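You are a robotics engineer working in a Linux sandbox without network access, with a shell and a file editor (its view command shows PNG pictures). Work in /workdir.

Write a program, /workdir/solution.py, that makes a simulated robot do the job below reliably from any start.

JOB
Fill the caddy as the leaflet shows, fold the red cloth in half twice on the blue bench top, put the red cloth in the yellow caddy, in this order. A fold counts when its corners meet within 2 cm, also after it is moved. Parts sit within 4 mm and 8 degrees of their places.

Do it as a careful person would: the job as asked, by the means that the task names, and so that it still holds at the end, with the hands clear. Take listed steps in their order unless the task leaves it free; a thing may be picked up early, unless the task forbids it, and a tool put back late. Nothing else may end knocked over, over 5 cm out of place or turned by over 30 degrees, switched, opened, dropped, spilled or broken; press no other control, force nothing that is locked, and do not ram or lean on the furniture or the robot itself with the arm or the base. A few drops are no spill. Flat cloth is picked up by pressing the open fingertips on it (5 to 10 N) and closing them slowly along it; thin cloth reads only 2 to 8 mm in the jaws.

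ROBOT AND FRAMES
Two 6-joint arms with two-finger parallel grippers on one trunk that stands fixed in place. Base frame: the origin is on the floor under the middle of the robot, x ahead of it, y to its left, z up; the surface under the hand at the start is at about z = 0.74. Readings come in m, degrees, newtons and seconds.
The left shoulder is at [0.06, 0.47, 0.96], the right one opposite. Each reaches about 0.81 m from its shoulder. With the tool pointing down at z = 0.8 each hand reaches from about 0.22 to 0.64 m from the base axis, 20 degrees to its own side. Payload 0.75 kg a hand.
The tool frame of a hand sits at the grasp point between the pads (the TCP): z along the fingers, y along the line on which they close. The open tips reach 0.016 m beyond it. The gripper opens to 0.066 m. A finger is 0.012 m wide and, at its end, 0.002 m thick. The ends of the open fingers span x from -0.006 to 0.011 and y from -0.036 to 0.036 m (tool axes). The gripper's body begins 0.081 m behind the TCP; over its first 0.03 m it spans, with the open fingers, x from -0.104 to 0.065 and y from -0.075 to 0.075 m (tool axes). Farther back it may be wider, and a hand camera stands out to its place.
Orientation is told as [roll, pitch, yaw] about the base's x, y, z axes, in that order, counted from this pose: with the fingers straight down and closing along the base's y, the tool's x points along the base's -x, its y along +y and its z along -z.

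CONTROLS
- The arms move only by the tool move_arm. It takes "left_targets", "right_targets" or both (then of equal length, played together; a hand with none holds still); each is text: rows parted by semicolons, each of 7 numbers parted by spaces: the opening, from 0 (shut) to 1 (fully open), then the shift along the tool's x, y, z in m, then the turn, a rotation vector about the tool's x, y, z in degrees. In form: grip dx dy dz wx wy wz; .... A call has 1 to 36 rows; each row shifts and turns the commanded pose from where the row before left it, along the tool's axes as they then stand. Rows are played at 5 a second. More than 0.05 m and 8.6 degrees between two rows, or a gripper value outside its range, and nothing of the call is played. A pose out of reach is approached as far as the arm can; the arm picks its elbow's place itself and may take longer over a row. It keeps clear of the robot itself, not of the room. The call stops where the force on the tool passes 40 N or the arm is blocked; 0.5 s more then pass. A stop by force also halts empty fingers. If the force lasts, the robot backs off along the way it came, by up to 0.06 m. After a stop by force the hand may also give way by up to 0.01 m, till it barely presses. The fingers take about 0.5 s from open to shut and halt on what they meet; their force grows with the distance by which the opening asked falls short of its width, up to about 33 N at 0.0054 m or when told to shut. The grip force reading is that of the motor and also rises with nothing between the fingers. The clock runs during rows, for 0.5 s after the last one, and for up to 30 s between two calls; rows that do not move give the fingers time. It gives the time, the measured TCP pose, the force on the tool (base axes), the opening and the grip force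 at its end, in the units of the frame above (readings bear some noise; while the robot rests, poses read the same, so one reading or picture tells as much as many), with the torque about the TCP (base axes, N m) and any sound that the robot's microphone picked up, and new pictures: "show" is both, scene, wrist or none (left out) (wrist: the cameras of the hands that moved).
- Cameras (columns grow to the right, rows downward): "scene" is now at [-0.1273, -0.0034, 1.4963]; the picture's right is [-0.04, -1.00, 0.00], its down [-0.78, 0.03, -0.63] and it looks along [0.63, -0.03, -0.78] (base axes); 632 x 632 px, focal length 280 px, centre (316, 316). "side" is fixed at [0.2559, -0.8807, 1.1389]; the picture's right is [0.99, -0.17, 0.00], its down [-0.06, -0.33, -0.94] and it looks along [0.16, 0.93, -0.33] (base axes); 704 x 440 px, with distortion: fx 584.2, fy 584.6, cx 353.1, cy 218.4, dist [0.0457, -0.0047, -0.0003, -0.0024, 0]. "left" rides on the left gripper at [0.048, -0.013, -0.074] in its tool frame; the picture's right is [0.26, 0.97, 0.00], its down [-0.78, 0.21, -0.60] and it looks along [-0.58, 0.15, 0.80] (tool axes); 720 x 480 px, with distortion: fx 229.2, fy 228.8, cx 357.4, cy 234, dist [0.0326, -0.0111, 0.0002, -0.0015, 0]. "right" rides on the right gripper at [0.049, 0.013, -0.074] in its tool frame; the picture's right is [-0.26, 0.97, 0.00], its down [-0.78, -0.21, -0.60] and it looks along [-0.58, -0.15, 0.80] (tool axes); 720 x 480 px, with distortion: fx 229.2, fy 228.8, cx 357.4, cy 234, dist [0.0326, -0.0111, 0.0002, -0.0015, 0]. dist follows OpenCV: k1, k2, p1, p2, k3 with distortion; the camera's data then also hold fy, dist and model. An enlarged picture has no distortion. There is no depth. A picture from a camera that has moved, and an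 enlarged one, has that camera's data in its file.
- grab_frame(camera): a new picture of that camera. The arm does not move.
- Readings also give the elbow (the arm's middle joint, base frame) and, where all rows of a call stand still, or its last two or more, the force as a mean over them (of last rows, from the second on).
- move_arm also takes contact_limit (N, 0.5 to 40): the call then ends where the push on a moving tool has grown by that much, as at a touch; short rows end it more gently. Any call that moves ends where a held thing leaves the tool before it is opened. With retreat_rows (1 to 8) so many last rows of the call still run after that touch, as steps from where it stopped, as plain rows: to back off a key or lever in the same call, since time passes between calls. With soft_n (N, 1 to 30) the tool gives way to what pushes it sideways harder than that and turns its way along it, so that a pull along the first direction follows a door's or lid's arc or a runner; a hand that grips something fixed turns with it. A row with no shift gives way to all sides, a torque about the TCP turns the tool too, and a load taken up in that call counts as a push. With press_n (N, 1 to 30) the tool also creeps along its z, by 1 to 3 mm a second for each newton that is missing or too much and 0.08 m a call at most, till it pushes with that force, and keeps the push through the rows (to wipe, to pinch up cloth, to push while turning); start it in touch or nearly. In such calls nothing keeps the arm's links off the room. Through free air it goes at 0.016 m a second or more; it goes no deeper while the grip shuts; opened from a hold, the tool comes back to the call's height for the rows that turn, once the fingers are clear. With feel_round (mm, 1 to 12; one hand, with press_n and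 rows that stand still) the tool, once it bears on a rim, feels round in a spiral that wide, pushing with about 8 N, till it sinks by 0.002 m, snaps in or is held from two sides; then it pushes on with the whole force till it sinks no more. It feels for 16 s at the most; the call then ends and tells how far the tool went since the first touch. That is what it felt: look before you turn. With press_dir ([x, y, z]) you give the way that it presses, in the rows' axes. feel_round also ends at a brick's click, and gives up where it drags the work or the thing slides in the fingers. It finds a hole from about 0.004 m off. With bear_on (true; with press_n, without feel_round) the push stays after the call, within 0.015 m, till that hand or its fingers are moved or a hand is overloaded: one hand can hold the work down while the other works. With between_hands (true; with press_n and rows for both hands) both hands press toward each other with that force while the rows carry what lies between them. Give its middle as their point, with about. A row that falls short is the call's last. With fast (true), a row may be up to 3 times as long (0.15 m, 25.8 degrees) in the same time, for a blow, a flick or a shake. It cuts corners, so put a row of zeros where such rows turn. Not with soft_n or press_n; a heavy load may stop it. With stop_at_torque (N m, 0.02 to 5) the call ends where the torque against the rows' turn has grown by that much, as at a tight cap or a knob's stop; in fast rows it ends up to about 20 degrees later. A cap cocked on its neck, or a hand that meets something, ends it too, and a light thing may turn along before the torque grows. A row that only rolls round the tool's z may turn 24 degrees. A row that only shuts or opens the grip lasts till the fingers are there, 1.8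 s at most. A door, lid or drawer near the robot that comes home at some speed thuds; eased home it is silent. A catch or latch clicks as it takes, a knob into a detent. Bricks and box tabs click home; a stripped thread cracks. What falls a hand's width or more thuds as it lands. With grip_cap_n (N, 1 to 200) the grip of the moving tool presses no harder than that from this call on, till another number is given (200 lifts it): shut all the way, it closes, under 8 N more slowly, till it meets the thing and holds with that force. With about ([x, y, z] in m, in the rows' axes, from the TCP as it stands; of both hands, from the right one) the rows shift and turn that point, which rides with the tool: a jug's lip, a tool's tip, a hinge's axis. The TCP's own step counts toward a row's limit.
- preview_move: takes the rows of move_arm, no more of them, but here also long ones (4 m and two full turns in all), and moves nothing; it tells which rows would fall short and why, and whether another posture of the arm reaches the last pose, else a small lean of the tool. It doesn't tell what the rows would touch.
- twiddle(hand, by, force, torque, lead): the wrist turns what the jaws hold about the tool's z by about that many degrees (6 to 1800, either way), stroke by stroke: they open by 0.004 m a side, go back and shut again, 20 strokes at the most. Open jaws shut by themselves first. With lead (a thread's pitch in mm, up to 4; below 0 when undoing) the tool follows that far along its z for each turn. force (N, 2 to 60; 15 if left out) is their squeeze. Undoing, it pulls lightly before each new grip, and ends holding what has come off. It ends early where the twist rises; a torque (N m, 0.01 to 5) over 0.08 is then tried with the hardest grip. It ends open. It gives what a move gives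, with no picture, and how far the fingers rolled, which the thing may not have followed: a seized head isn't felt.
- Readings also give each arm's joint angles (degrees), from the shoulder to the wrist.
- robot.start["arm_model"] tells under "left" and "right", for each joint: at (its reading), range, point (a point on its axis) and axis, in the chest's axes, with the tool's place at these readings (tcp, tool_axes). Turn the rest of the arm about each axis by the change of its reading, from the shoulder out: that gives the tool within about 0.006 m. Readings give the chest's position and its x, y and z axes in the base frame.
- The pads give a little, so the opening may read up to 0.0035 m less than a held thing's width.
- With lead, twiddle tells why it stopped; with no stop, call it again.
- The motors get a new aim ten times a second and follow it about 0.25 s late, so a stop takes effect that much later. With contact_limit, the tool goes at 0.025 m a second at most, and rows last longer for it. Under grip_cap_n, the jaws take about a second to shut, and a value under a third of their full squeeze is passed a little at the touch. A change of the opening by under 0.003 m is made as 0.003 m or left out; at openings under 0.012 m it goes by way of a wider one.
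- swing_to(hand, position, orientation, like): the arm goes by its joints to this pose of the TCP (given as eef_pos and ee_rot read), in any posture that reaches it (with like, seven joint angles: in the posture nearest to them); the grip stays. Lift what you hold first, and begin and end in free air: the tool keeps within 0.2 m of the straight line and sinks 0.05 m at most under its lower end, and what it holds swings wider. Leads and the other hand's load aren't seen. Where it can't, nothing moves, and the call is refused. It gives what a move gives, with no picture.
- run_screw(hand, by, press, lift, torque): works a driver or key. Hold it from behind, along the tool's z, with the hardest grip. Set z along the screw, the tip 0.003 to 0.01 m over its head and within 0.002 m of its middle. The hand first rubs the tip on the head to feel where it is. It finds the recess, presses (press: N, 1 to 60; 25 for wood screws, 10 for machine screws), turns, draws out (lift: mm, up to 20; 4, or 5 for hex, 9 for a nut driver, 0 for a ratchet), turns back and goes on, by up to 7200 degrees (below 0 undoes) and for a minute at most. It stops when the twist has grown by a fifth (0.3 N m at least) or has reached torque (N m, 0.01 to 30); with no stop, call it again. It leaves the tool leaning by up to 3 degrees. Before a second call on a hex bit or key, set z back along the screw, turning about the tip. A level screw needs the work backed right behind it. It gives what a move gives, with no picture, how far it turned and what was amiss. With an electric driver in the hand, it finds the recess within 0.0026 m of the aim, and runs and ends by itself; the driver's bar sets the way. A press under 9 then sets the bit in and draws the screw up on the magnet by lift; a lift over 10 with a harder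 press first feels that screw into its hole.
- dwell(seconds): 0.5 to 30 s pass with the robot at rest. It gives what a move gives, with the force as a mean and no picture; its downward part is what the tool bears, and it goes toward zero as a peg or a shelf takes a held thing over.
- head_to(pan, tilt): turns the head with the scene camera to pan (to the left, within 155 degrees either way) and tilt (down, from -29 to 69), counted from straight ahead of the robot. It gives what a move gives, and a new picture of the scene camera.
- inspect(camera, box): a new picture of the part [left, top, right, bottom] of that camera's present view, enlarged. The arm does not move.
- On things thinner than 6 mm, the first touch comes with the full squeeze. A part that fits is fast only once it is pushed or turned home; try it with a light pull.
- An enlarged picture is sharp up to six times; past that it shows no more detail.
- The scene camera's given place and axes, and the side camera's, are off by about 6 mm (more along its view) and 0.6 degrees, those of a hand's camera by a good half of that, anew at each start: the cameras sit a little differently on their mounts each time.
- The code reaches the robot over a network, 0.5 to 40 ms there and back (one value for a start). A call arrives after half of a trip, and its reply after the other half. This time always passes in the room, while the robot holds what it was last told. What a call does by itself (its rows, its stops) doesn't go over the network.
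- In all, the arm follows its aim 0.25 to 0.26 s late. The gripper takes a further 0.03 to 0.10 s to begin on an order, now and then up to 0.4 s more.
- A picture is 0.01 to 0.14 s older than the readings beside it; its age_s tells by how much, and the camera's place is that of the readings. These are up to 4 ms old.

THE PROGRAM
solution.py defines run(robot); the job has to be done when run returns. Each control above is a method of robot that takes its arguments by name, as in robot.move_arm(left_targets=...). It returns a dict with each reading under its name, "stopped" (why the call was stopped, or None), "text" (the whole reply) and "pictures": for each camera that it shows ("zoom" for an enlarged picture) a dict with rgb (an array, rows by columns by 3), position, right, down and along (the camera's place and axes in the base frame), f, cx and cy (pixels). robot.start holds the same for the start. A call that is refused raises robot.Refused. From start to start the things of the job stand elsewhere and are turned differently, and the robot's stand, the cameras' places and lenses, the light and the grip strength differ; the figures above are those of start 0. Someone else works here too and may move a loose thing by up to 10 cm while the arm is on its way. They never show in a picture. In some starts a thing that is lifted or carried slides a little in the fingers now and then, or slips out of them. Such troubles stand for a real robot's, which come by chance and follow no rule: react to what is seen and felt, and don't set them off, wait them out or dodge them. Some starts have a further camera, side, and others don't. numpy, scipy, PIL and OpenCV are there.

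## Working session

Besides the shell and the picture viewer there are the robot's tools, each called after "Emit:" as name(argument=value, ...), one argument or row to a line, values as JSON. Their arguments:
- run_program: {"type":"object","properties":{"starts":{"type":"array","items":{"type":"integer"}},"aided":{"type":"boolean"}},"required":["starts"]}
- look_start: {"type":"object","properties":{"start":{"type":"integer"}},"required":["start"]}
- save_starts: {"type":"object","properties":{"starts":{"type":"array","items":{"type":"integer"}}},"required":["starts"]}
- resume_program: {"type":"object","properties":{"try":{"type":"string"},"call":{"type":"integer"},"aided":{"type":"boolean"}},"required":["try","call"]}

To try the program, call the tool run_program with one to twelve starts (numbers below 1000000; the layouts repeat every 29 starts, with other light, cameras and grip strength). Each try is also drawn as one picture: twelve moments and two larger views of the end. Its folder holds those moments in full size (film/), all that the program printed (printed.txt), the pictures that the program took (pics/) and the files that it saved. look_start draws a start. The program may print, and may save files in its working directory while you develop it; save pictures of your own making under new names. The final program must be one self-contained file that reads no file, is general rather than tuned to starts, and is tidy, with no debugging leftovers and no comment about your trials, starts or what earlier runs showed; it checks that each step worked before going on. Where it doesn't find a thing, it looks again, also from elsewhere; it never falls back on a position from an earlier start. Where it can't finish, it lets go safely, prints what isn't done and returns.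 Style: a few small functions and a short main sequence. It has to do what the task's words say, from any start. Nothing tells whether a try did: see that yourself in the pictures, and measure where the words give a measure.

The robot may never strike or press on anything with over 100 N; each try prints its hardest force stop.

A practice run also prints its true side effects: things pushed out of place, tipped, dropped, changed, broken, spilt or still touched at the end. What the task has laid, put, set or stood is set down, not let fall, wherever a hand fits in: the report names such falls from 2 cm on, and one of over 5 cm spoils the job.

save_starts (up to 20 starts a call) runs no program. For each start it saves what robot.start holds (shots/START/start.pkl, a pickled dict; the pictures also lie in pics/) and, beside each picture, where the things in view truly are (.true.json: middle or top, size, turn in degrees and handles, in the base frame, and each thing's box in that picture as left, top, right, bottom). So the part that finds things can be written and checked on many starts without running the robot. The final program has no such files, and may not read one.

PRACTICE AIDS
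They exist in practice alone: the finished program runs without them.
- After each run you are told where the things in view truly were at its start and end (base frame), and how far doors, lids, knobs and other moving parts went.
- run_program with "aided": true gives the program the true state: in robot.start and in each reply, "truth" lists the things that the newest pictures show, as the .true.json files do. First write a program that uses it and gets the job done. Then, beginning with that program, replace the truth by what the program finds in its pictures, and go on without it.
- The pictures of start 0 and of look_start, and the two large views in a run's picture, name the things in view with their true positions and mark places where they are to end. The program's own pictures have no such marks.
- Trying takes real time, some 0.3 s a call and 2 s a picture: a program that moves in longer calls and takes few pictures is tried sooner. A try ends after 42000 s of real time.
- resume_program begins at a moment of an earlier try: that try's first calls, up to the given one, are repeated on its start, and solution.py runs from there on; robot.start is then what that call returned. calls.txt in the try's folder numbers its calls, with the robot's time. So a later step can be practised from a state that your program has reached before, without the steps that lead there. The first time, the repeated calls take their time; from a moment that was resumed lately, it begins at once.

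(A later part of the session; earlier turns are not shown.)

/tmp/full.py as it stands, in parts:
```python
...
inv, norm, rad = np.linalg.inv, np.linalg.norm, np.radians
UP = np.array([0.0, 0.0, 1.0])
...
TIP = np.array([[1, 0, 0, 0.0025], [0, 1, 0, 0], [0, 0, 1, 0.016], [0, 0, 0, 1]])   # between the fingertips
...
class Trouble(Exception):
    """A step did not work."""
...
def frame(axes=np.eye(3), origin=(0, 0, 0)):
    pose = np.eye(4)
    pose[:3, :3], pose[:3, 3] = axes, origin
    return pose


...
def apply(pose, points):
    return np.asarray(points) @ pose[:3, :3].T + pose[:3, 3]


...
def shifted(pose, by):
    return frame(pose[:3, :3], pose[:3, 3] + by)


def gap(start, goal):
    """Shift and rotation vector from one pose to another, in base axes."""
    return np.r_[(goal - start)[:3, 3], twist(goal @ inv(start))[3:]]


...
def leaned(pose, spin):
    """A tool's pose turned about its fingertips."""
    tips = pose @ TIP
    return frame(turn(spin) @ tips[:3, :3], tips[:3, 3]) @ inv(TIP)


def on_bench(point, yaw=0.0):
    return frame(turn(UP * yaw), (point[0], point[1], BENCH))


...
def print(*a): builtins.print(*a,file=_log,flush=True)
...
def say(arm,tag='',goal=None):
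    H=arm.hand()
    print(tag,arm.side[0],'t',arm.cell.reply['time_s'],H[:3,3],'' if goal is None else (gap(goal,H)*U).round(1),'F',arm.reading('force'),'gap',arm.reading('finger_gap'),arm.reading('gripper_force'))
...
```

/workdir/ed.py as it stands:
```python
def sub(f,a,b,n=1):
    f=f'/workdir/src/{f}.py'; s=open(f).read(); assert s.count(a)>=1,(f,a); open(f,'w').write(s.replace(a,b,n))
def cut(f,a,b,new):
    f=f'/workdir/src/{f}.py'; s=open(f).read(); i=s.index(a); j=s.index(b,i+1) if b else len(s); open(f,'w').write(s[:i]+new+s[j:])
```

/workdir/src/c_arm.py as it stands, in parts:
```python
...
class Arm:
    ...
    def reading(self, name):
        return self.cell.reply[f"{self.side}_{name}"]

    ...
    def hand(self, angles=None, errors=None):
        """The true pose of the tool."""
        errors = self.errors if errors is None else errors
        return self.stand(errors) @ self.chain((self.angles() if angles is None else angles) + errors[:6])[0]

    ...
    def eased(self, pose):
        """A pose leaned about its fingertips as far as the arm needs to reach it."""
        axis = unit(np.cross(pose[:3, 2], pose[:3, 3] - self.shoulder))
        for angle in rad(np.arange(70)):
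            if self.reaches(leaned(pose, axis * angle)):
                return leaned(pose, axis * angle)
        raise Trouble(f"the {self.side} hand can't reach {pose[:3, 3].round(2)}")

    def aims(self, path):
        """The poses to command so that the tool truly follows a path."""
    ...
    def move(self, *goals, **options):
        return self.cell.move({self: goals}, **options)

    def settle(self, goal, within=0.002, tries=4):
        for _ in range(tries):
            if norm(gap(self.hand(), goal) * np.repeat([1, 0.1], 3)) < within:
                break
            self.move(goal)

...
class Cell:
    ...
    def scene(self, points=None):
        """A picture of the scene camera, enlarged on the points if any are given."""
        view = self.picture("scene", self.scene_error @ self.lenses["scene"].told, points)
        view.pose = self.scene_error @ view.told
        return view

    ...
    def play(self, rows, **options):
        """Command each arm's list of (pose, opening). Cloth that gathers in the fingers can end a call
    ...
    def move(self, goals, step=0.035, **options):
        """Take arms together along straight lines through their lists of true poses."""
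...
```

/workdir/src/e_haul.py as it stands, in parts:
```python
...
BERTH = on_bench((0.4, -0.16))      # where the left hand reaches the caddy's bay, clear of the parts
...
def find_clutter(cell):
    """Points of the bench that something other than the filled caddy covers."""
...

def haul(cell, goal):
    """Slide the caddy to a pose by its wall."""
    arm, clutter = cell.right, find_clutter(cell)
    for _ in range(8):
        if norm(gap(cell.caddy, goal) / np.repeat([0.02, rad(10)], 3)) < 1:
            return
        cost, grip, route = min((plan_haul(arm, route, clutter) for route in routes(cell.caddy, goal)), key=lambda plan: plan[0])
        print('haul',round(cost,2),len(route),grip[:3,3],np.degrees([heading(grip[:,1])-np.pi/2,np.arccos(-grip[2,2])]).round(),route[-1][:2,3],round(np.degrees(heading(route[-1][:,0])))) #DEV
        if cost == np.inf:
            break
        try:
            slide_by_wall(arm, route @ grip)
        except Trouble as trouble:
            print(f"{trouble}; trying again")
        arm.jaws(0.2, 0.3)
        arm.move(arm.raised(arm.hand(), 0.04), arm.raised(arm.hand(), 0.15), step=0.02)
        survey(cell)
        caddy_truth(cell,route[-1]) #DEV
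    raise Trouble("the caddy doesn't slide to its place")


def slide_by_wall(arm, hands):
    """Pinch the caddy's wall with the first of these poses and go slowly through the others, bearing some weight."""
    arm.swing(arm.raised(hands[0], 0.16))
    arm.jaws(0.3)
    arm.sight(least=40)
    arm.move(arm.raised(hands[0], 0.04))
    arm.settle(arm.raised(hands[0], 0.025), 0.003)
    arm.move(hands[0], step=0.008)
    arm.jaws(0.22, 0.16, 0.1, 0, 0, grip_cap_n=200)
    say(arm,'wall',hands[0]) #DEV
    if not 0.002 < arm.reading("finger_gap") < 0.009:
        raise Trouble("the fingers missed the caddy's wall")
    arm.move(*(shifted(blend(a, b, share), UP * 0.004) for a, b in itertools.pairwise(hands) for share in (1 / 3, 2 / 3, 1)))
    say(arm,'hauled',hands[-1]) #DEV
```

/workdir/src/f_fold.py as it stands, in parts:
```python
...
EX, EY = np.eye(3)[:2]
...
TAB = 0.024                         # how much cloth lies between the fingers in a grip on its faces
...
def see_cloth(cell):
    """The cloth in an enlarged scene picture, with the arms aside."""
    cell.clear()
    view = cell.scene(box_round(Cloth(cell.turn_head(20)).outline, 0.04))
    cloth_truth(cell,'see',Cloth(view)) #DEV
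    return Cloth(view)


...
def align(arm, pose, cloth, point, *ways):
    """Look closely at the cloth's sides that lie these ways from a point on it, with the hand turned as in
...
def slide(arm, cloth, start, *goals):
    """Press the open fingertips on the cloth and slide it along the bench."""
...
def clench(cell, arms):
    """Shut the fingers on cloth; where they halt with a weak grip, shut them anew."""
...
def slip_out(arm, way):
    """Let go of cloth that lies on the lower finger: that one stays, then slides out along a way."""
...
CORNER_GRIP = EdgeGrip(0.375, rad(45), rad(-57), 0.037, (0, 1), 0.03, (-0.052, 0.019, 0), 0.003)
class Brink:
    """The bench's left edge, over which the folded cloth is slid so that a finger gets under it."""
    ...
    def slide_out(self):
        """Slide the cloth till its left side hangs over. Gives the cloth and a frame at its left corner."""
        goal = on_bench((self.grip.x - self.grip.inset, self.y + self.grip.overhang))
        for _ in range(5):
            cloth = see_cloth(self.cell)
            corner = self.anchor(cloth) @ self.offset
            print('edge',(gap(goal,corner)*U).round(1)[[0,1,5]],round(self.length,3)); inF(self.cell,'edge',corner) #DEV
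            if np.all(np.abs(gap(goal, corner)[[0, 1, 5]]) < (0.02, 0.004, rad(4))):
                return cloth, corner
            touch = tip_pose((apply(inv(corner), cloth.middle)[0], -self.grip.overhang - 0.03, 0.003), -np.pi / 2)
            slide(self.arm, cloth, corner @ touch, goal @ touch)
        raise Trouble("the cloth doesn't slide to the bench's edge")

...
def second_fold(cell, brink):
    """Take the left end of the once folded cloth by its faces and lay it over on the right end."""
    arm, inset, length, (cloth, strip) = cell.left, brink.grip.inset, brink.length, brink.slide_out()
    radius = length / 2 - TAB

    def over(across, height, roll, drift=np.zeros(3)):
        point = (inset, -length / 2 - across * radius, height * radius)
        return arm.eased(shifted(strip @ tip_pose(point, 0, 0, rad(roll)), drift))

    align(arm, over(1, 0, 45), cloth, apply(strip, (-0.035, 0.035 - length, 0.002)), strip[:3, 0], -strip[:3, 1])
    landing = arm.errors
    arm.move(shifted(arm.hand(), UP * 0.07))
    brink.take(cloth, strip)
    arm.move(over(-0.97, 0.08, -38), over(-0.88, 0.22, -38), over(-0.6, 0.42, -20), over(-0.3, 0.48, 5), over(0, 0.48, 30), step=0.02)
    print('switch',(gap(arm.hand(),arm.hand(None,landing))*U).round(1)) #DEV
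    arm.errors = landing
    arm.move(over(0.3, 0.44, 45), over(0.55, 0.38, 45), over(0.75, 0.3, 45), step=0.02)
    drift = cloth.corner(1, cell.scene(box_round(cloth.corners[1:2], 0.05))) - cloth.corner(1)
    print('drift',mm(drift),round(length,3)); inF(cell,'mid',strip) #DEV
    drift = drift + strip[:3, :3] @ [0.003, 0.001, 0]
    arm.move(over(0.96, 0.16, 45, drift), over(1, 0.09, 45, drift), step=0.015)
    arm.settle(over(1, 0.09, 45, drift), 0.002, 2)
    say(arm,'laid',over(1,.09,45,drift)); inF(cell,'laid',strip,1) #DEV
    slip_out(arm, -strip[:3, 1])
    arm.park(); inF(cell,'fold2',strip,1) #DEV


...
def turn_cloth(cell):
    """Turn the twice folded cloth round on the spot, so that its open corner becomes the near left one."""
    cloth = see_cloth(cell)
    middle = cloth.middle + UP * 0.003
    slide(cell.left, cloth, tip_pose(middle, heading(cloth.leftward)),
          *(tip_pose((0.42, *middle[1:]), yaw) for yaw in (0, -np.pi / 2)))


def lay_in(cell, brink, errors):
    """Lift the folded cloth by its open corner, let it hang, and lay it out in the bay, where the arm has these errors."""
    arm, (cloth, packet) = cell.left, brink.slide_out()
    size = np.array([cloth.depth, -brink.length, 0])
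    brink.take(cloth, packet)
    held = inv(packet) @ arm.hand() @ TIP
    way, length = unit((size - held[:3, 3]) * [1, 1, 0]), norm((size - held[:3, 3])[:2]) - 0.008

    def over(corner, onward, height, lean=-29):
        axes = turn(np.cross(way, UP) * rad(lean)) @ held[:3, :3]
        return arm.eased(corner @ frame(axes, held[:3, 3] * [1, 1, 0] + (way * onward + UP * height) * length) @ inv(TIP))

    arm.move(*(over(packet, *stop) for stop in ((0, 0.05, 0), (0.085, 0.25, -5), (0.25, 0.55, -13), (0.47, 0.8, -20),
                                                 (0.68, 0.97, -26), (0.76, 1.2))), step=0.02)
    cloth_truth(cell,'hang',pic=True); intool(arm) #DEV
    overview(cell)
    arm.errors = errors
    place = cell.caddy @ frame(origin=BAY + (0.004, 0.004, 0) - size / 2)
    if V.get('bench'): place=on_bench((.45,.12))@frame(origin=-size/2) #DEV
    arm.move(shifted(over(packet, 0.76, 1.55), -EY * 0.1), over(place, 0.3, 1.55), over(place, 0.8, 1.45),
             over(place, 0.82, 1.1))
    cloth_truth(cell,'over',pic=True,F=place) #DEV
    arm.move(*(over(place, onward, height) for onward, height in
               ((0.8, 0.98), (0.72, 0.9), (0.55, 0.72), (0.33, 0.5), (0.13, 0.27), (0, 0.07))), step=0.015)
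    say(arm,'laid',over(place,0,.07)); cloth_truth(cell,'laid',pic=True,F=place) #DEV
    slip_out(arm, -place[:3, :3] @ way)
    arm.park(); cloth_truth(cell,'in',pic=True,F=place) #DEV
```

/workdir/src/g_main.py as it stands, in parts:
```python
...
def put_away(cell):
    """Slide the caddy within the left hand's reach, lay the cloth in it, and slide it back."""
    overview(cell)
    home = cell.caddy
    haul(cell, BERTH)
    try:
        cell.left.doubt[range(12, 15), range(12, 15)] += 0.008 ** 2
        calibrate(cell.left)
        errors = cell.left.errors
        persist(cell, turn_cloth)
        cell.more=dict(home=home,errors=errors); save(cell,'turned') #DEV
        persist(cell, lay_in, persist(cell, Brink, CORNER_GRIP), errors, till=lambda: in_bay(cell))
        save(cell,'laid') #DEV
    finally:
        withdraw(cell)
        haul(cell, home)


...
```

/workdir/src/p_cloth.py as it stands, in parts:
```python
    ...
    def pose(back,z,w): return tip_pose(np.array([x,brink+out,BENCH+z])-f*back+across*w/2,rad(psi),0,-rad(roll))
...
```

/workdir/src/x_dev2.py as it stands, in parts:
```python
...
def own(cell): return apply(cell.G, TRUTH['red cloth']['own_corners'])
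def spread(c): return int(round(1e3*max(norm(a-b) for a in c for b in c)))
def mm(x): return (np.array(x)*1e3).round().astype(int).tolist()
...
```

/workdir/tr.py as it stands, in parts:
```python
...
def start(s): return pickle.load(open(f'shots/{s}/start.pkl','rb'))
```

```bash
cd /workdir && export PYTHONPATH=/workdir && cp -r src src_110 && python3 - <<'E'
from ed import *
sub('e_haul','''def haul(cell, goal):
    """Slide the caddy to a pose by its wall."""
    arm, clutter = cell.right, find_clutter(cell)
    for _ in range(8):
        if norm(gap(cell.caddy, goal) / np.repeat([0.02, rad(10)], 3)) < 1:
            return
''','''def haul(cell, goal, within):
    """Slide the caddy by its wall, till its corners are within about that distance of their places in a pose."""
    arm, clutter = cell.right, find_clutter(cell)
    for slack in np.linspace(0, 0.014, 8):
        if norm(gap(cell.caddy, goal) * np.repeat([1, 0.11], 3)) < within + slack:
            return
''')
sub('e_haul','''    if not 0.002 < arm.reading("finger_gap") < 0.009:
        raise Trouble("the fingers missed the caddy's wall")
''','''    wall = arm.reading("finger_gap")
    if not 0.002 < wall < 0.009:
        raise Trouble("the fingers missed the caddy's wall")
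''')
sub('e_haul','''    say(arm,'hauled',hands[-1]) #DEV
''','''    say(arm,'hauled',hands[-1]) #DEV
    lag = np.sign(gap(arm.hand(), hands[-1])[5]) * min((arm.reading("finger_gap") - wall) / 0.014, rad(15))
    if abs(lag) > rad(3):
        arm.move(*(arm.eased(leaned(shifted(hands[-1], UP * 0.004), UP * lag * share)) for share in np.linspace(0.2, 1, 5)))
        say(arm,f'led {np.degrees(lag):.0f}',hands[-1]) #DEV
''')
sub('e_haul','''go slowly through the others, bearing some weight."""''','''go slowly through the others, bearing some weight.
    The caddy lags in its turn, which wrings the fingers apart; the hand makes up for that at the end."""''')
sub('g_main','haul(cell, BERTH)','haul(cell, BERTH, 0.018)')
sub('g_main','haul(cell, home)','haul(cell, home, 0.026)')
sub('f_fold','''        for _ in range(5):
            cloth = see_cloth(self.cell)''','''        for slack in np.linspace(1, 1.5, 5):
            cloth = see_cloth(self.cell)''')
sub('f_fold','''            if np.all(np.abs(gap(goal, corner)[[0, 1, 5]]) < (0.02, 0.004, rad(4))):
''','''            miss = gap(corner, goal)[[0, 1, 5]]
            if np.all(np.abs(miss) / (0.02, 0.004, rad(4)) < slack):
''')
sub('f_fold','''slide(self.arm, cloth, corner @ touch, goal @ touch)''','''slide(self.arm, cloth, corner @ touch, shifted(goal @ touch, EY * 0.0025 * np.sign(miss[1])))''')
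sub('f_fold','[0.003, 0.001, 0]','[0.003, 0.0045, 0]')
sub('f_fold','BAY + (0.004, 0.004, 0)','BAY + (0.009, -0.006, 0)')
E
cat > src/j4.py <<'E'
# corner grip trials
def fill(cell): pass
def put_away(cell):
    rng=np.random.default_rng(int(abs(cell.robot.start['pictures']['scene']['position'][0])*1e6))
    turn_cloth(cell); b=Brink(cell,CORNER_GRIP); arm=cell.left
    for rep in range(8):
        cloth,corner=b.slide_out(); kind='AB'[(rep+int(rng.integers(2)) if rep==0 else 'AB'.index(kind)+1)%2]
        E=on_bench((corner[0,3],b.y)); row=[]
        def note(pic=True):
            if pic: cell.scene(apply(corner,[[-.05,.05,-.04],[.1,-.1,0],[-.05,-.1,.06],[.1,.05,0]]))
            c=apply(inv(E),own(cell)); row.append(mm(c[1]) if row else mm(c[[2,1]])); return c
        c0=note(False)
        d=rng.uniform(-1,1,3)*[.005,.002,.002]+[.002,0,0]
        inset,outward=b.grip.inset,corner[:3,:3]@b.grip.outward
        shut=shifted(corner@frame(b.axes,(inset,-TAB,0))@inv(TIP),d); room=max(0,b.y+.015-(shut@TIP)[1,3])
        def opened(back,height,opening):
            off=np.clip(-0.006-height/2,0,.008) if kind=='A' else room*np.clip((-.02-height)/.008,0,1)
            return shifted(shut,outward*back+UP*height+EY*off+shut[:3,1]*np.sign(shut[2,1])*opening/2)
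        arm.errors,under=b.errors,.015-.066*abs(shut[2,1])
        align(arm,shut,cloth,apply(corner,(inset,-b.grip.overhang-.025,.002)),-corner[:3,0])
        arm.move(arm.eased(opened(1,.03,.066)),arm.eased(opened(1,under,.066)),step=.02)
        arm.move(opened(0,under,.066),step=.015); arm.settle(opened(0,under,.066),.002,2); note()
        stages=np.linspace((under,.066),(.002,.016),9)[1:]
        for part in (stages[:5],stages[5:]):
            cell.play({arm:list(zip(arm.aims([opened(0,*s) for s in part]),part[:,1]/.066))})
            if len(part)==5: note()
        clench(cell,[arm]); c=note(); t=apply(inv(arm.hand()@TIP),c@E[:3,:3].T+E[:3,3]); g=arm.reading('finger_gap')
        u=np.array([-1,1,0])/2**.5; push=(t[1,2]-t[2,2])-(c0[2]-c0[1])@u
        print('G',kind,mm(d),mm(room),*row,'tool',mm(t[1,[0,2]]),'push',mm(push),'S',spread(c0),spread(c),f'g{g*1e4:.0f}')
        slip_out(arm,EY)
        if push>.008: break
    raise KeyError('END')
E
./mk.sh d_fill e_haul f_fold x_dev x_dev2 g_main j4; cat mk.sh; cat src/j2.py
```

```text
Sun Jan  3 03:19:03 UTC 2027
#!/bin/bash
cd /workdir; cat src/a_base.py src/b_view.py src/b_item.py src/c_arm.py $(for f in "$@"; do echo src/$f.py; done) > solution.py; python3 -m py_compile solution.py; date
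# first fold only
V['again']=2
def fill(cell): pass
def fold(cell):
    flat = see_cloth(cell)
    size = np.array([flat.depth, flat.width])
    persist(cell, first_fold, flat.depth, till=lambda: halved(cell, size, 0))
    raise KeyError('END')
```

Emit:
run_program(
  starts=[6,12,14,15,16,19,21,22,23,28,43,44],
  aided=true,
)

```text
start 6: the program ran to its end; ended at 241 s after 209 calls; force stops 1, the hardest at 40 N; side effects: none; picture: runs/111_start6/film.png
truly, at the start (base frame, m): red capped bottle middle [0.347, -0.332, 0.782], turned 48.0 degrees; green capped bottle middle [0.399, -0.254, 0.782], turned -22.0 degrees; blue capped bottle middle [0.354, -0.482, 0.782], turned -89.0 degrees; purple capped bottle middle [0.318, -0.593, 0.782], turned -29.0 degrees; small spirit bottle middle [0.311, -0.209, 0.785], turned -120.0 degrees; thermometer case middle [0.661, -0.174, 0.807], turned -106.0 degrees; black labelling marker middle [0.674, -0.128, 0.807], turned -106.0 degrees; red cloth middle [0.455, 0.02, 0.741], its own corners [[0.285, 0.205, 0.741], [0.318, -0.176, 0.742], [0.616, -0.159, 0.741], [0.583, 0.221, 0.741]], 100% lying open; blue bench top top [0.61, -0.095, 0.74], turned -90.0 degrees; yellow caddy top [0.574, -0.518, 0.745], turned 119.0 degrees; yellow caddy middle [0.56, -0.494, 0.757], turned 119.0 degrees; pen stand middle [0.667, -0.151, 0.755], turned -106.0 degrees
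truly, at the end (base frame, m): red capped bottle middle [0.347, -0.332, 0.782], turned 48.0 degrees; green capped bottle middle [0.399, -0.254, 0.782], turned -22.0 degrees; blue capped bottle middle [0.354, -0.482, 0.782], turned -89.0 degrees; purple capped bottle middle [0.318, -0.593, 0.782], turned -29.0 degrees; small spirit bottle middle [0.311, -0.209, 0.785], turned -120.0 degrees; thermometer case middle [0.661, -0.174, 0.807], turned -106.0 degrees; black labelling marker middle [0.674, -0.128, 0.807], turned -106.0 degrees; red cloth middle [0.415, 0.476, 0.744], its own corners [[0.341, 0.561, 0.738], [0.344, 0.552, 0.729], [0.343, 0.563, 0.729], [0.342, 0.558, 0.737]], 26% lying open; blue bench top top [0.61, -0.095, 0.74], turned -90.0 degrees; yellow caddy top [0.574, -0.518, 0.745], turned 119.0 degrees

start 12: the program ran to its end; ended at 225 s after 192 calls; force stops 1, the hardest at 40 N; side effects: none; picture: runs/111_start12/film.png
truly, at the start (base frame, m): red capped bottle middle [0.269, -0.446, 0.782], turned -63.0 degrees; green capped bottle middle [0.274, -0.356, 0.782], turned -107.0 degrees; blue capped bottle middle [0.263, -0.554, 0.782], turned -49.0 degrees; purple capped bottle middle [0.42, -0.227, 0.782], turned 9.0 degrees; small spirit bottle middle [0.35, -0.222, 0.785], turned 122.0 degrees; thermometer case middle [0.643, -0.229, 0.807], turned -94.0 degrees; black labelling marker middle [0.646, -0.181, 0.807], turned -94.0 degrees; red cloth middle [0.415, 0.072, 0.741], its own corners [[0.259, 0.269, 0.741], [0.263, -0.113, 0.742], [0.562, -0.119, 0.741], [0.558, 0.263, 0.741]], 100% lying open; blue bench top top [0.56, -0.095, 0.74], turned -90.0 degrees; yellow caddy top [0.467, -0.477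, 0.745], turned 75.0 degrees; yellow caddy middle [0.474, -0.45, 0.757], turned 75.0 degrees; leaflet middle [0.682, 0.089, 0.873], turned -89.0 degrees; pen stand middle [0.645, -0.205, 0.755], turned -94.0 degrees
truly, at the end (base frame, m): red capped bottle middle [0.269, -0.446, 0.782], turned -63.0 degrees; green capped bottle middle [0.274, -0.356, 0.782], turned -107.0 degrees; blue capped bottle middle [0.263, -0.554, 0.782], turned -49.0 degrees; purple capped bottle middle [0.42, -0.227, 0.782], turned 9.0 degrees; small spirit bottle middle [0.35, -0.222, 0.785], turned 122.0 degrees; thermometer case middle [0.643, -0.229, 0.807], turned -94.0 degrees; black labelling marker middle [0.646, -0.181, 0.807], turned -94.0 degrees; red cloth middle [0.406, 0.473, 0.744], its own corners [[0.336, 0.564, 0.735], [0.331, 0.547, 0.733], [0.336, 0.559, 0.727], [0.334, 0.555, 0.738]], 26% lying open; blue bench top top [0.56, -0.095, 0.74], turned -90.0 degrees; yellow caddy top [0.467, -0.477, 0.745], turned 75.0 degrees; yellow caddy middle [0.474, -0.45, 0.757], turned 75.0 degrees

start 14: the program ran to its end; ended at 235 s after 209 calls; force stops 1, the hardest at 40 N; side effects: none; picture: runs/111_start14/film.png
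truly, at the start (base frame, m): red capped bottle middle [0.285, -0.339, 0.782], turned -99.0 degrees; green capped bottle middle [0.22, -0.378, 0.782], turned 176.0 degrees; blue capped bottle middle [0.285, -0.238, 0.782], turned -159.0 degrees; purple capped bottle middle [0.408, -0.484, 0.782], turned 85.0 degrees; small spirit bottle middle [0.252, -0.16, 0.785], turned 67.0 degrees; thermometer case middle [0.606, -0.09, 0.807], turned -92.0 degrees; black labelling marker middle [0.608, -0.042, 0.807], turned -92.0 degrees; red cloth middle [0.387, 0.146, 0.741], its own corners [[0.242, 0.352, 0.741], [0.225, -0.031, 0.742], [0.523, -0.053, 0.741], [0.54, 0.328, 0.741]], 100% lying open; blue bench top top [0.56, 0.005, 0.74], turned -90.0 degrees; yellow caddy top [0.455, -0.272, 0.745], turned -90.0 degrees; yellow caddy middle [0.455, -0.3, 0.757], turned -90.0 degrees; pen stand middle [0.607, -0.066, 0.755], turned -92.0 degrees
truly, at the end (base frame, m): red capped bottle middle [0.285, -0.339, 0.782], turned -99.0 degrees; green capped bottle middle [0.22, -0.378, 0.782], turned 176.0 degrees; blue capped bottle middle [0.285, -0.238, 0.782], turned -159.0 degrees; purple capped bottle middle [0.408, -0.484, 0.782], turned 85.0 degrees; small spirit bottle middle [0.252, -0.16, 0.785], turned 67.0 degrees; thermometer case middle [0.606, -0.09, 0.807], turned -92.0 degrees; black labelling marker middle [0.608, -0.042, 0.807], turned -92.0 degrees; red cloth middle [0.397, 0.572, 0.745], its own corners [[0.328, 0.658, 0.743], [0.328, 0.652, 0.731], [0.328, 0.661, 0.731], [0.326, 0.652, 0.743]], 26% lying open; blue bench top top [0.56, 0.005, 0.74], turned -90.0 degrees; yellow caddy top [0.455, -0.272, 0.745], turned -90.0 degrees

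start 15: the program ran to its end; ended at 240 s after 208 calls; force stops 1, the hardest at 40 N; side effects: none; picture: runs/111_start15/film.png
truly, at the start (base frame, m): red capped bottle middle [0.269, -0.39, 0.782], turned 78.0 degrees; green capped bottle middle [0.504, -0.156, 0.782], turned 27.0 degrees; blue capped bottle middle [0.258, -0.124, 0.782], turned -127.0 degrees; purple capped bottle middle [0.266, -0.27, 0.782], turned -100.0 degrees; small spirit bottle middle [0.333, -0.142, 0.785], turned -177.0 degrees; thermometer case middle [0.601, -0.099, 0.807], turned -97.0 degrees; black labelling marker middle [0.606, -0.051, 0.807], turned -97.0 degrees; red cloth middle [0.405, 0.165, 0.741], its own corners [[0.226, 0.342, 0.741], [0.277, -0.037, 0.742], [0.574, -0.007, 0.741], [0.524, 0.372, 0.741]], 100% lying open; blue bench top top [0.56, 0.005, 0.74], turned -90.0 degrees; yellow caddy top [0.47, -0.416, 0.745], turned 52.0 degrees; pen stand middle [0.603, -0.075, 0.755], turned -97.0 degrees; yellow caddy middle [0.487, -0.394, 0.757], turned 52.0 degrees; leaflet middle [0.772, 0.074, 0.873], turned -85.0 degrees
truly, at the end (base frame, m): red capped bottle middle [0.269, -0.39, 0.782], turned 78.0 degrees; green capped bottle middle [0.504, -0.156, 0.782], turned 27.0 degrees; blue capped bottle middle [0.258, -0.124, 0.782], turned -127.0 degrees; purple capped bottle middle [0.266, -0.27, 0.782], turned -100.0 degrees; small spirit bottle middle [0.333, -0.142, 0.785], turned -177.0 degrees; thermometer case middle [0.601, -0.099, 0.807], turned -97.0 degrees; black labelling marker middle [0.606, -0.051, 0.807], turned -97.0 degrees; red cloth middle [0.414, 0.569, 0.745], its own corners [[0.343, 0.656, 0.743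], [0.341, 0.648, 0.732], [0.343, 0.659, 0.731], [0.343, 0.652, 0.742]], 27% lying open; blue bench top top [0.56, 0.005, 0.74], turned -90.0 degrees; yellow caddy top [0.47, -0.416, 0.745], turned 52.0 degrees

start 16: the program ran to its end; ended at 229 s after 194 calls; force stops 1, the hardest at 40 N; side effects: none; picture: runs/111_start16/film.png
truly, at the start (base frame, m): red capped bottle middle [0.245, -0.377, 0.782], turned -179.0 degrees; green capped bottle middle [0.29, -0.186, 0.782], turned -55.0 degrees; blue capped bottle middle [0.268, -0.467, 0.782], turned 67.0 degrees; purple capped bottle middle [0.285, -0.256, 0.782], turned -70.0 degrees; small spirit bottle middle [0.296, -0.33, 0.785], turned 51.0 degrees; thermometer case middle [0.594, -0.124, 0.807], turned -88.0 degrees; black labelling marker middle [0.593, -0.076, 0.807], turned -88.0 degrees; red cloth middle [0.383, 0.118, 0.741], its own corners [[0.239, 0.324, 0.741], [0.221, -0.058, 0.742], [0.518, -0.081, 0.741], [0.537, 0.3, 0.741]], 100% lying open; blue bench top top [0.56, 0.005, 0.74], turned -90.0 degrees; yellow caddy top [0.521, -0.32, 0.745], turned -121.0 degrees; yellow caddy middle [0.507, -0.344, 0.757], turned -121.0 degrees; pen stand middle [0.593, -0.1, 0.755], turned -88.0 degrees; leaflet middle [0.765, 0.106, 0.873], turned -94.0 degrees
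truly, at the end (base frame, m): red capped bottle middle [0.245, -0.377, 0.782], turned -179.0 degrees; green capped bottle middle [0.29, -0.186, 0.782], turned -55.0 degrees; blue capped bottle middle [0.268, -0.467, 0.782], turned 67.0 degrees; purple capped bottle middle [0.285, -0.256, 0.782], turned -70.0 degrees; small spirit bottle middle [0.296, -0.33, 0.785], turned 51.0 degrees; thermometer case middle [0.594, -0.124, 0.807], turned -88.0 degrees; black labelling marker middle [0.593, -0.076, 0.807], turned -88.0 degrees; red cloth middle [0.411, 0.574, 0.744], its own corners [[0.343, 0.664, 0.735], [0.337, 0.649, 0.731], [0.342, 0.661, 0.726], [0.341, 0.656, 0.738]], 26% lying open; blue bench top top [0.56, 0.005, 0.74], turned -90.0 degrees; yellow caddy top [0.521, -0.32, 0.745], turned -121.0 degrees

start 19: the program ran to its end; ended at 226 s after 191 calls; force stops 1, the hardest at 40 N; side effects: none; picture: runs/111_start19/film.png
truly, at the start (base frame, m): red capped bottle middle [0.289, -0.35, 0.782], turned 92.0 degrees; green capped bottle middle [0.371, -0.133, 0.782], turned 115.0 degrees; blue capped bottle middle [0.24, -0.276, 0.782], turned -91.0 degrees; purple capped bottle middle [0.265, -0.432, 0.782], turned -9.0 degrees; small spirit bottle middle [0.232, -0.227, 0.785], turned -100.0 degrees; thermometer case middle [0.604, -0.099, 0.807], turned -100.0 degrees; black labelling marker middle [0.612, -0.052, 0.807], turned -100.0 degrees; red cloth middle [0.418, 0.088, 0.741], its own corners [[0.254, 0.279, 0.741], [0.274, -0.103, 0.742], [0.573, -0.097, 0.741], [0.553, 0.285, 0.741]], 100% lying open; blue bench top top [0.56, 0.005, 0.74], turned -90.0 degrees; yellow caddy top [0.509, -0.32,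 0.745], turned -172.0 degrees; yellow caddy middle [0.481, -0.324, 0.757], turned -172.0 degrees; pen stand middle [0.608, -0.076, 0.755], turned -100.0 degrees; leaflet middle [0.769, 0.062, 0.873], turned -94.0 degrees
truly, at the end (base frame, m): red capped bottle middle [0.289, -0.35, 0.782], turned 92.0 degrees; green capped bottle middle [0.37, -0.15, 0.782], turned 114.0 degrees; blue capped bottle middle [0.24, -0.276, 0.782], turned -91.0 degrees; purple capped bottle middle [0.265, -0.432, 0.782], turned -9.0 degrees; small spirit bottle middle [0.232, -0.227, 0.785], turned -100.0 degrees; thermometer case middle [0.604, -0.099, 0.807], turned -100.0 degrees; black labelling marker middle [0.612, -0.052, 0.807], turned -100.0 degrees; red cloth middle [0.41, 0.573, 0.745], its own corners [[0.337, 0.66, 0.741], [0.34, 0.652, 0.731], [0.338, 0.663, 0.73], [0.337, 0.654, 0.741]], 26% lying open; blue bench top top [0.56, 0.005, 0.74], turned -90.0 degrees; yellow caddy top [0.509, -0.32, 0.745], turned -172.0 degrees

start 21: the program ran to its end; ended at 249 s after 215 calls; force stops 1, the hardest at 40 N; side effects: none; picture: runs/111_start21/film.png
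truly, at the start (base frame, m): red capped bottle middle [0.276, -0.443, 0.782], turned 178.0 degrees; green capped bottle middle [0.284, -0.244, 0.782], turned 101.0 degrees; blue capped bottle middle [0.326, -0.587, 0.782], turned 141.0 degrees; purple capped bottle middle [0.334, -0.172, 0.782], turned 89.0 degrees; small spirit bottle middle [0.439, -0.173, 0.785], turned -179.0 degrees; thermometer case middle [0.614, -0.236, 0.807], turned -87.0 degrees; black labelling marker middle [0.612, -0.188, 0.807], turned -87.0 degrees; red cloth middle [0.377, 0.079, 0.741], its own corners [[0.209, 0.266, 0.741], [0.237, -0.115, 0.742], [0.536, -0.102, 0.741], [0.508, 0.278, 0.741]], 100% lying open; blue bench top top [0.56, -0.045, 0.74], turned -90.0 degrees; yellow caddy top [0.447, -0.434, 0.745], turned 91.0 degrees; yellow caddy middle [0.447, -0.406, 0.757], turned 91.0 degrees; pen stand middle [0.613, -0.212, 0.755], turned -87.0 degrees
truly, at the end (base frame, m): red capped bottle middle [0.276, -0.443, 0.782], turned 178.0 degrees; green capped bottle middle [0.284, -0.244, 0.782], turned 101.0 degrees; blue capped bottle middle [0.326, -0.587, 0.782], turned 141.0 degrees; purple capped bottle middle [0.334, -0.172, 0.782], turned 89.0 degrees; small spirit bottle middle [0.439, -0.173, 0.785], turned -179.0 degrees; thermometer case middle [0.614, -0.236, 0.807], turned -87.0 degrees; black labelling marker middle [0.612, -0.188, 0.807], turned -87.0 degrees; red cloth middle [0.404, 0.522, 0.744], its own corners [[0.335, 0.611, 0.738], [0.333, 0.599, 0.731], [0.332, 0.611, 0.729], [0.334, 0.605, 0.739]], 26% lying open; blue bench top top [0.56, -0.045, 0.74], turned -90.0 degrees; yellow caddy top [0.447, -0.434, 0.745], turned 91.0 degrees

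start 22: the program ran to its end; ended at 239 s after 206 calls; force stops 1, the hardest at 45 N; side effects: none; picture: runs/111_start22/film.png
truly, at the start (base frame, m): red capped bottle middle [0.297, -0.306, 0.782], turned -107.0 degrees; green capped bottle middle [0.274, -0.135, 0.782], turned -90.0 degrees; blue capped bottle middle [0.319, -0.209, 0.782], turned -173.0 degrees; purple capped bottle middle [0.34, -0.522, 0.782], turned 178.0 degrees; small spirit bottle middle [0.29, -0.4, 0.785], turned 161.0 degrees; thermometer case middle [0.663, -0.127, 0.807], turned -81.0 degrees; black labelling marker middle [0.655, -0.08, 0.807], turned -81.0 degrees; red cloth middle [0.388, 0.114, 0.741], its own corners [[0.209, 0.29, 0.741], [0.261, -0.089, 0.742], [0.558, -0.057, 0.741], [0.506, 0.321, 0.741]], 100% lying open; blue bench top top [0.56, 0.005, 0.74], turned -90.0 degrees; yellow caddy top [0.554, -0.321, 0.745], turned 172.0 degrees; yellow caddy middle [0.526, -0.317, 0.757], turned 172.0 degrees; pen stand middle [0.659, -0.104, 0.755], turned -81.0 degrees; leaflet middle [0.727, 0.201, 0.873], turned -99.0 degrees
truly, at the end (base frame, m): red capped bottle middle [0.297, -0.306, 0.782], turned -107.0 degrees; green capped bottle middle [0.274, -0.135, 0.782], turned -90.0 degrees; blue capped bottle middle [0.319, -0.209, 0.782], turned -173.0 degrees; purple capped bottle middle [0.34, -0.522, 0.782], turned 178.0 degrees; small spirit bottle middle [0.29, -0.4, 0.785], turned 161.0 degrees; thermometer case middle [0.663, -0.127, 0.807], turned -81.0 degrees; black labelling marker middle [0.655, -0.08, 0.807], turned -81.0 degrees; red cloth middle [0.405, 0.574, 0.745], its own corners [[0.331, 0.657, 0.741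], [0.334, 0.652, 0.73], [0.33, 0.662, 0.73], [0.329, 0.657, 0.74]], 28% lying open; blue bench top top [0.56, 0.005, 0.74], turned -90.0 degrees; yellow caddy top [0.554, -0.321, 0.745], turned 172.0 degrees

start 23: the program ran to its end; ended at 246 s after 216 calls; force stops 1, the hardest at 40 N; side effects: none; picture: runs/111_start23/film.png
truly, at the start (base frame, m): red capped bottle middle [0.268, -0.536, 0.782], turned 158.0 degrees; green capped bottle middle [0.476, -0.12, 0.782], turned 154.0 degrees; blue capped bottle middle [0.276, -0.342, 0.782], turned -62.0 degrees; purple capped bottle middle [0.237, -0.421, 0.782], turned -87.0 degrees; small spirit bottle middle [0.385, -0.136, 0.785], turned 146.0 degrees; thermometer case middle [0.615, -0.082, 0.807], turned -71.0 degrees; black labelling marker middle [0.599, -0.037, 0.807], turned -71.0 degrees; red cloth middle [0.385, 0.134, 0.741], its own corners [[0.227, 0.329, 0.741], [0.236, -0.053, 0.742], [0.534, -0.055, 0.741], [0.526, 0.327, 0.741]], 100% lying open; blue bench top top [0.56, 0.005, 0.74], turned -90.0 degrees; yellow caddy top [0.453, -0.36, 0.745], turned 12.0 degrees; pen stand middle [0.607, -0.06, 0.755], turned -71.0 degrees; yellow caddy middle [0.48, -0.354, 0.757], turned 12.0 degrees; leaflet middle [0.773, 0.085, 0.873], turned -90.0 degrees
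truly, at the end (base frame, m): red capped bottle middle [0.268, -0.536, 0.782], turned 158.0 degrees; green capped bottle middle [0.476, -0.12, 0.782], turned 154.0 degrees; blue capped bottle middle [0.276, -0.342, 0.782], turned -62.0 degrees; purple capped bottle middle [0.237, -0.421, 0.782], turned -87.0 degrees; small spirit bottle middle [0.385, -0.136, 0.785], turned 146.0 degrees; thermometer case middle [0.615, -0.082, 0.807], turned -71.0 degrees; black labelling marker middle [0.599, -0.037, 0.807], turned -71.0 degrees; red cloth middle [0.395, 0.576, 0.744], its own corners [[0.319, 0.663, 0.737], [0.324, 0.652, 0.73], [0.325, 0.661, 0.726], [0.325, 0.659, 0.736]], 26% lying open; blue bench top top [0.56, 0.005, 0.74], turned -90.0 degrees; yellow caddy top [0.453, -0.36, 0.745], turned 12.0 degrees

start 28: the program ran to its end; ended at 235 s after 199 calls; force stops 1, the hardest at 41 N; side effects: none; picture: runs/111_start28/film.png
truly, at the start (base frame, m): red capped bottle middle [0.336, -0.406, 0.782], turned -97.0 degrees; green capped bottle middle [0.446, -0.541, 0.782], turned -136.0 degrees; blue capped bottle middle [0.352, -0.308, 0.782], turned -153.0 degrees; purple capped bottle middle [0.453, -0.121, 0.782], turned -34.0 degrees; small spirit bottle middle [0.337, -0.247, 0.785], turned 89.0 degrees; thermometer case middle [0.589, -0.17, 0.807], turned -99.0 degrees; black labelling marker middle [0.596, -0.122, 0.807], turned -99.0 degrees; red cloth middle [0.419, 0.154, 0.741], its own corners [[0.247, 0.337, 0.741], [0.284, -0.044, 0.742], [0.582, -0.024, 0.741], [0.545, 0.356, 0.741]], 100% lying open; blue bench top top [0.56, 0.005, 0.74], turned -90.0 degrees; yellow caddy top [0.593, -0.339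, 0.745], turned -178.0 degrees; pen stand middle [0.593, -0.146, 0.755], turned -99.0 degrees; yellow caddy middle [0.565, -0.34, 0.757], turned -178.0 degrees; leaflet middle [0.758, 0.078, 0.873], turned -88.0 degrees
truly, at the end (base frame, m): red capped bottle middle [0.336, -0.406, 0.782], turned -97.0 degrees; green capped bottle middle [0.446, -0.541, 0.782], turned -136.0 degrees; blue capped bottle middle [0.352, -0.308, 0.782], turned -153.0 degrees; purple capped bottle middle [0.453, -0.121, 0.782], turned -34.0 degrees; small spirit bottle middle [0.337, -0.247, 0.785], turned 89.0 degrees; thermometer case middle [0.589, -0.17, 0.807], turned -99.0 degrees; black labelling marker middle [0.596, -0.122, 0.807], turned -99.0 degrees; red cloth middle [0.404, 0.585, 0.742], its own corners [[0.33, 0.664, 0.725], [0.327, 0.649, 0.721], [0.329, 0.661, 0.718], [0.33, 0.657, 0.729]], 24% lying open; blue bench top top [0.56, 0.005, 0.74], turned -90.0 degrees; yellow caddy top [0.593, -0.339, 0.745], turned -178.0 degrees

start 43: the program ran to its end; ended at 147 s after 132 calls; force stops 4, the hardest at 56 N; side effects: none; picture: runs/111_start43/film.png
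truly, at the start (base frame, m): red capped bottle middle [0.285, -0.339, 0.782], turned -99.0 degrees; green capped bottle middle [0.22, -0.378, 0.782], turned 176.0 degrees; blue capped bottle middle [0.285, -0.238, 0.782], turned -159.0 degrees; purple capped bottle middle [0.408, -0.484, 0.782], turned 85.0 degrees; small spirit bottle middle [0.252, -0.16, 0.785], turned 67.0 degrees; thermometer case middle [0.606, -0.09, 0.807], turned -92.0 degrees; black labelling marker middle [0.608, -0.042, 0.807], turned -92.0 degrees; red cloth middle [0.387, 0.146, 0.741], its own corners [[0.242, 0.352, 0.741], [0.225, -0.031, 0.742], [0.523, -0.053, 0.741], [0.54, 0.328, 0.741]], 100% lying open; blue bench top top [0.56, 0.005, 0.74], turned -90.0 degrees; yellow caddy top [0.455, -0.272, 0.745], turned -90.0 degrees; yellow caddy middle [0.455, -0.3, 0.757], turned -90.0 degrees; pen stand middle [0.607, -0.066, 0.755], turned -92.0 degrees
truly, at the end (base frame, m): red capped bottle middle [0.285, -0.339, 0.782], turned -99.0 degrees; green capped bottle middle [0.22, -0.378, 0.782], turned 176.0 degrees; blue capped bottle middle [0.285, -0.238, 0.782], turned -159.0 degrees; purple capped bottle middle [0.408, -0.484, 0.782], turned 85.0 degrees; small spirit bottle middle [0.252, -0.16, 0.785], turned 67.0 degrees; thermometer case middle [0.606, -0.09, 0.807], turned -92.0 degrees; black labelling marker middle [0.608, -0.042, 0.807], turned -92.0 degrees; red cloth middle [0.397, 0.199, 0.742], its own corners [[0.46, 0.4, 0.741], [0.47, 0.018, 0.741], [0.467, 0.007, 0.741], [0.462, 0.387, 0.743]], 54% lying open; blue bench top top [0.56, 0.005, 0.74], turned -90.0 degrees; yellow caddy top [0.455, -0.272, 0.745], turned -90.0 degrees

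start 44: the program ran to its end; ended at 239 s after 206 calls; force stops 1, the hardest at 40 N; side effects: none; picture: runs/111_start44/film.png
truly, at the start (base frame, m): red capped bottle middle [0.269, -0.39, 0.782], turned 78.0 degrees; green capped bottle middle [0.504, -0.156, 0.782], turned 27.0 degrees; blue capped bottle middle [0.258, -0.124, 0.782], turned -127.0 degrees; purple capped bottle middle [0.266, -0.27, 0.782], turned -100.0 degrees; small spirit bottle middle [0.333, -0.142, 0.785], turned -177.0 degrees; thermometer case middle [0.601, -0.099, 0.807], turned -97.0 degrees; black labelling marker middle [0.606, -0.051, 0.807], turned -97.0 degrees; red cloth middle [0.405, 0.165, 0.741], its own corners [[0.226, 0.342, 0.741], [0.277, -0.037, 0.742], [0.574, -0.007, 0.741], [0.524, 0.372, 0.741]], 100% lying open; blue bench top top [0.56, 0.005, 0.74], turned -90.0 degrees; yellow caddy top [0.47, -0.416, 0.745], turned 52.0 degrees; yellow caddy middle [0.487, -0.394, 0.757], turned 52.0 degrees; pen stand middle [0.603, -0.075, 0.755], turned -97.0 degrees
truly, at the end (base frame, m): red capped bottle middle [0.269, -0.39, 0.782], turned 78.0 degrees; green capped bottle middle [0.504, -0.156, 0.782], turned 27.0 degrees; blue capped bottle middle [0.258, -0.124, 0.782], turned -127.0 degrees; purple capped bottle middle [0.266, -0.27, 0.782], turned -100.0 degrees; small spirit bottle middle [0.333, -0.142, 0.785], turned -177.0 degrees; thermometer case middle [0.601, -0.099, 0.807], turned -97.0 degrees; black labelling marker middle [0.606, -0.051, 0.807], turned -97.0 degrees; red cloth middle [0.414, 0.574, 0.744], its own corners [[0.343, 0.665, 0.736], [0.342, 0.647, 0.733], [0.343, 0.658, 0.729], [0.343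, 0.656, 0.737]], 26% lying open; blue bench top top [0.56, 0.005, 0.74], turned -90.0 degrees; yellow caddy top [0.47, -0.416, 0.745], turned 52.0 degrees
```

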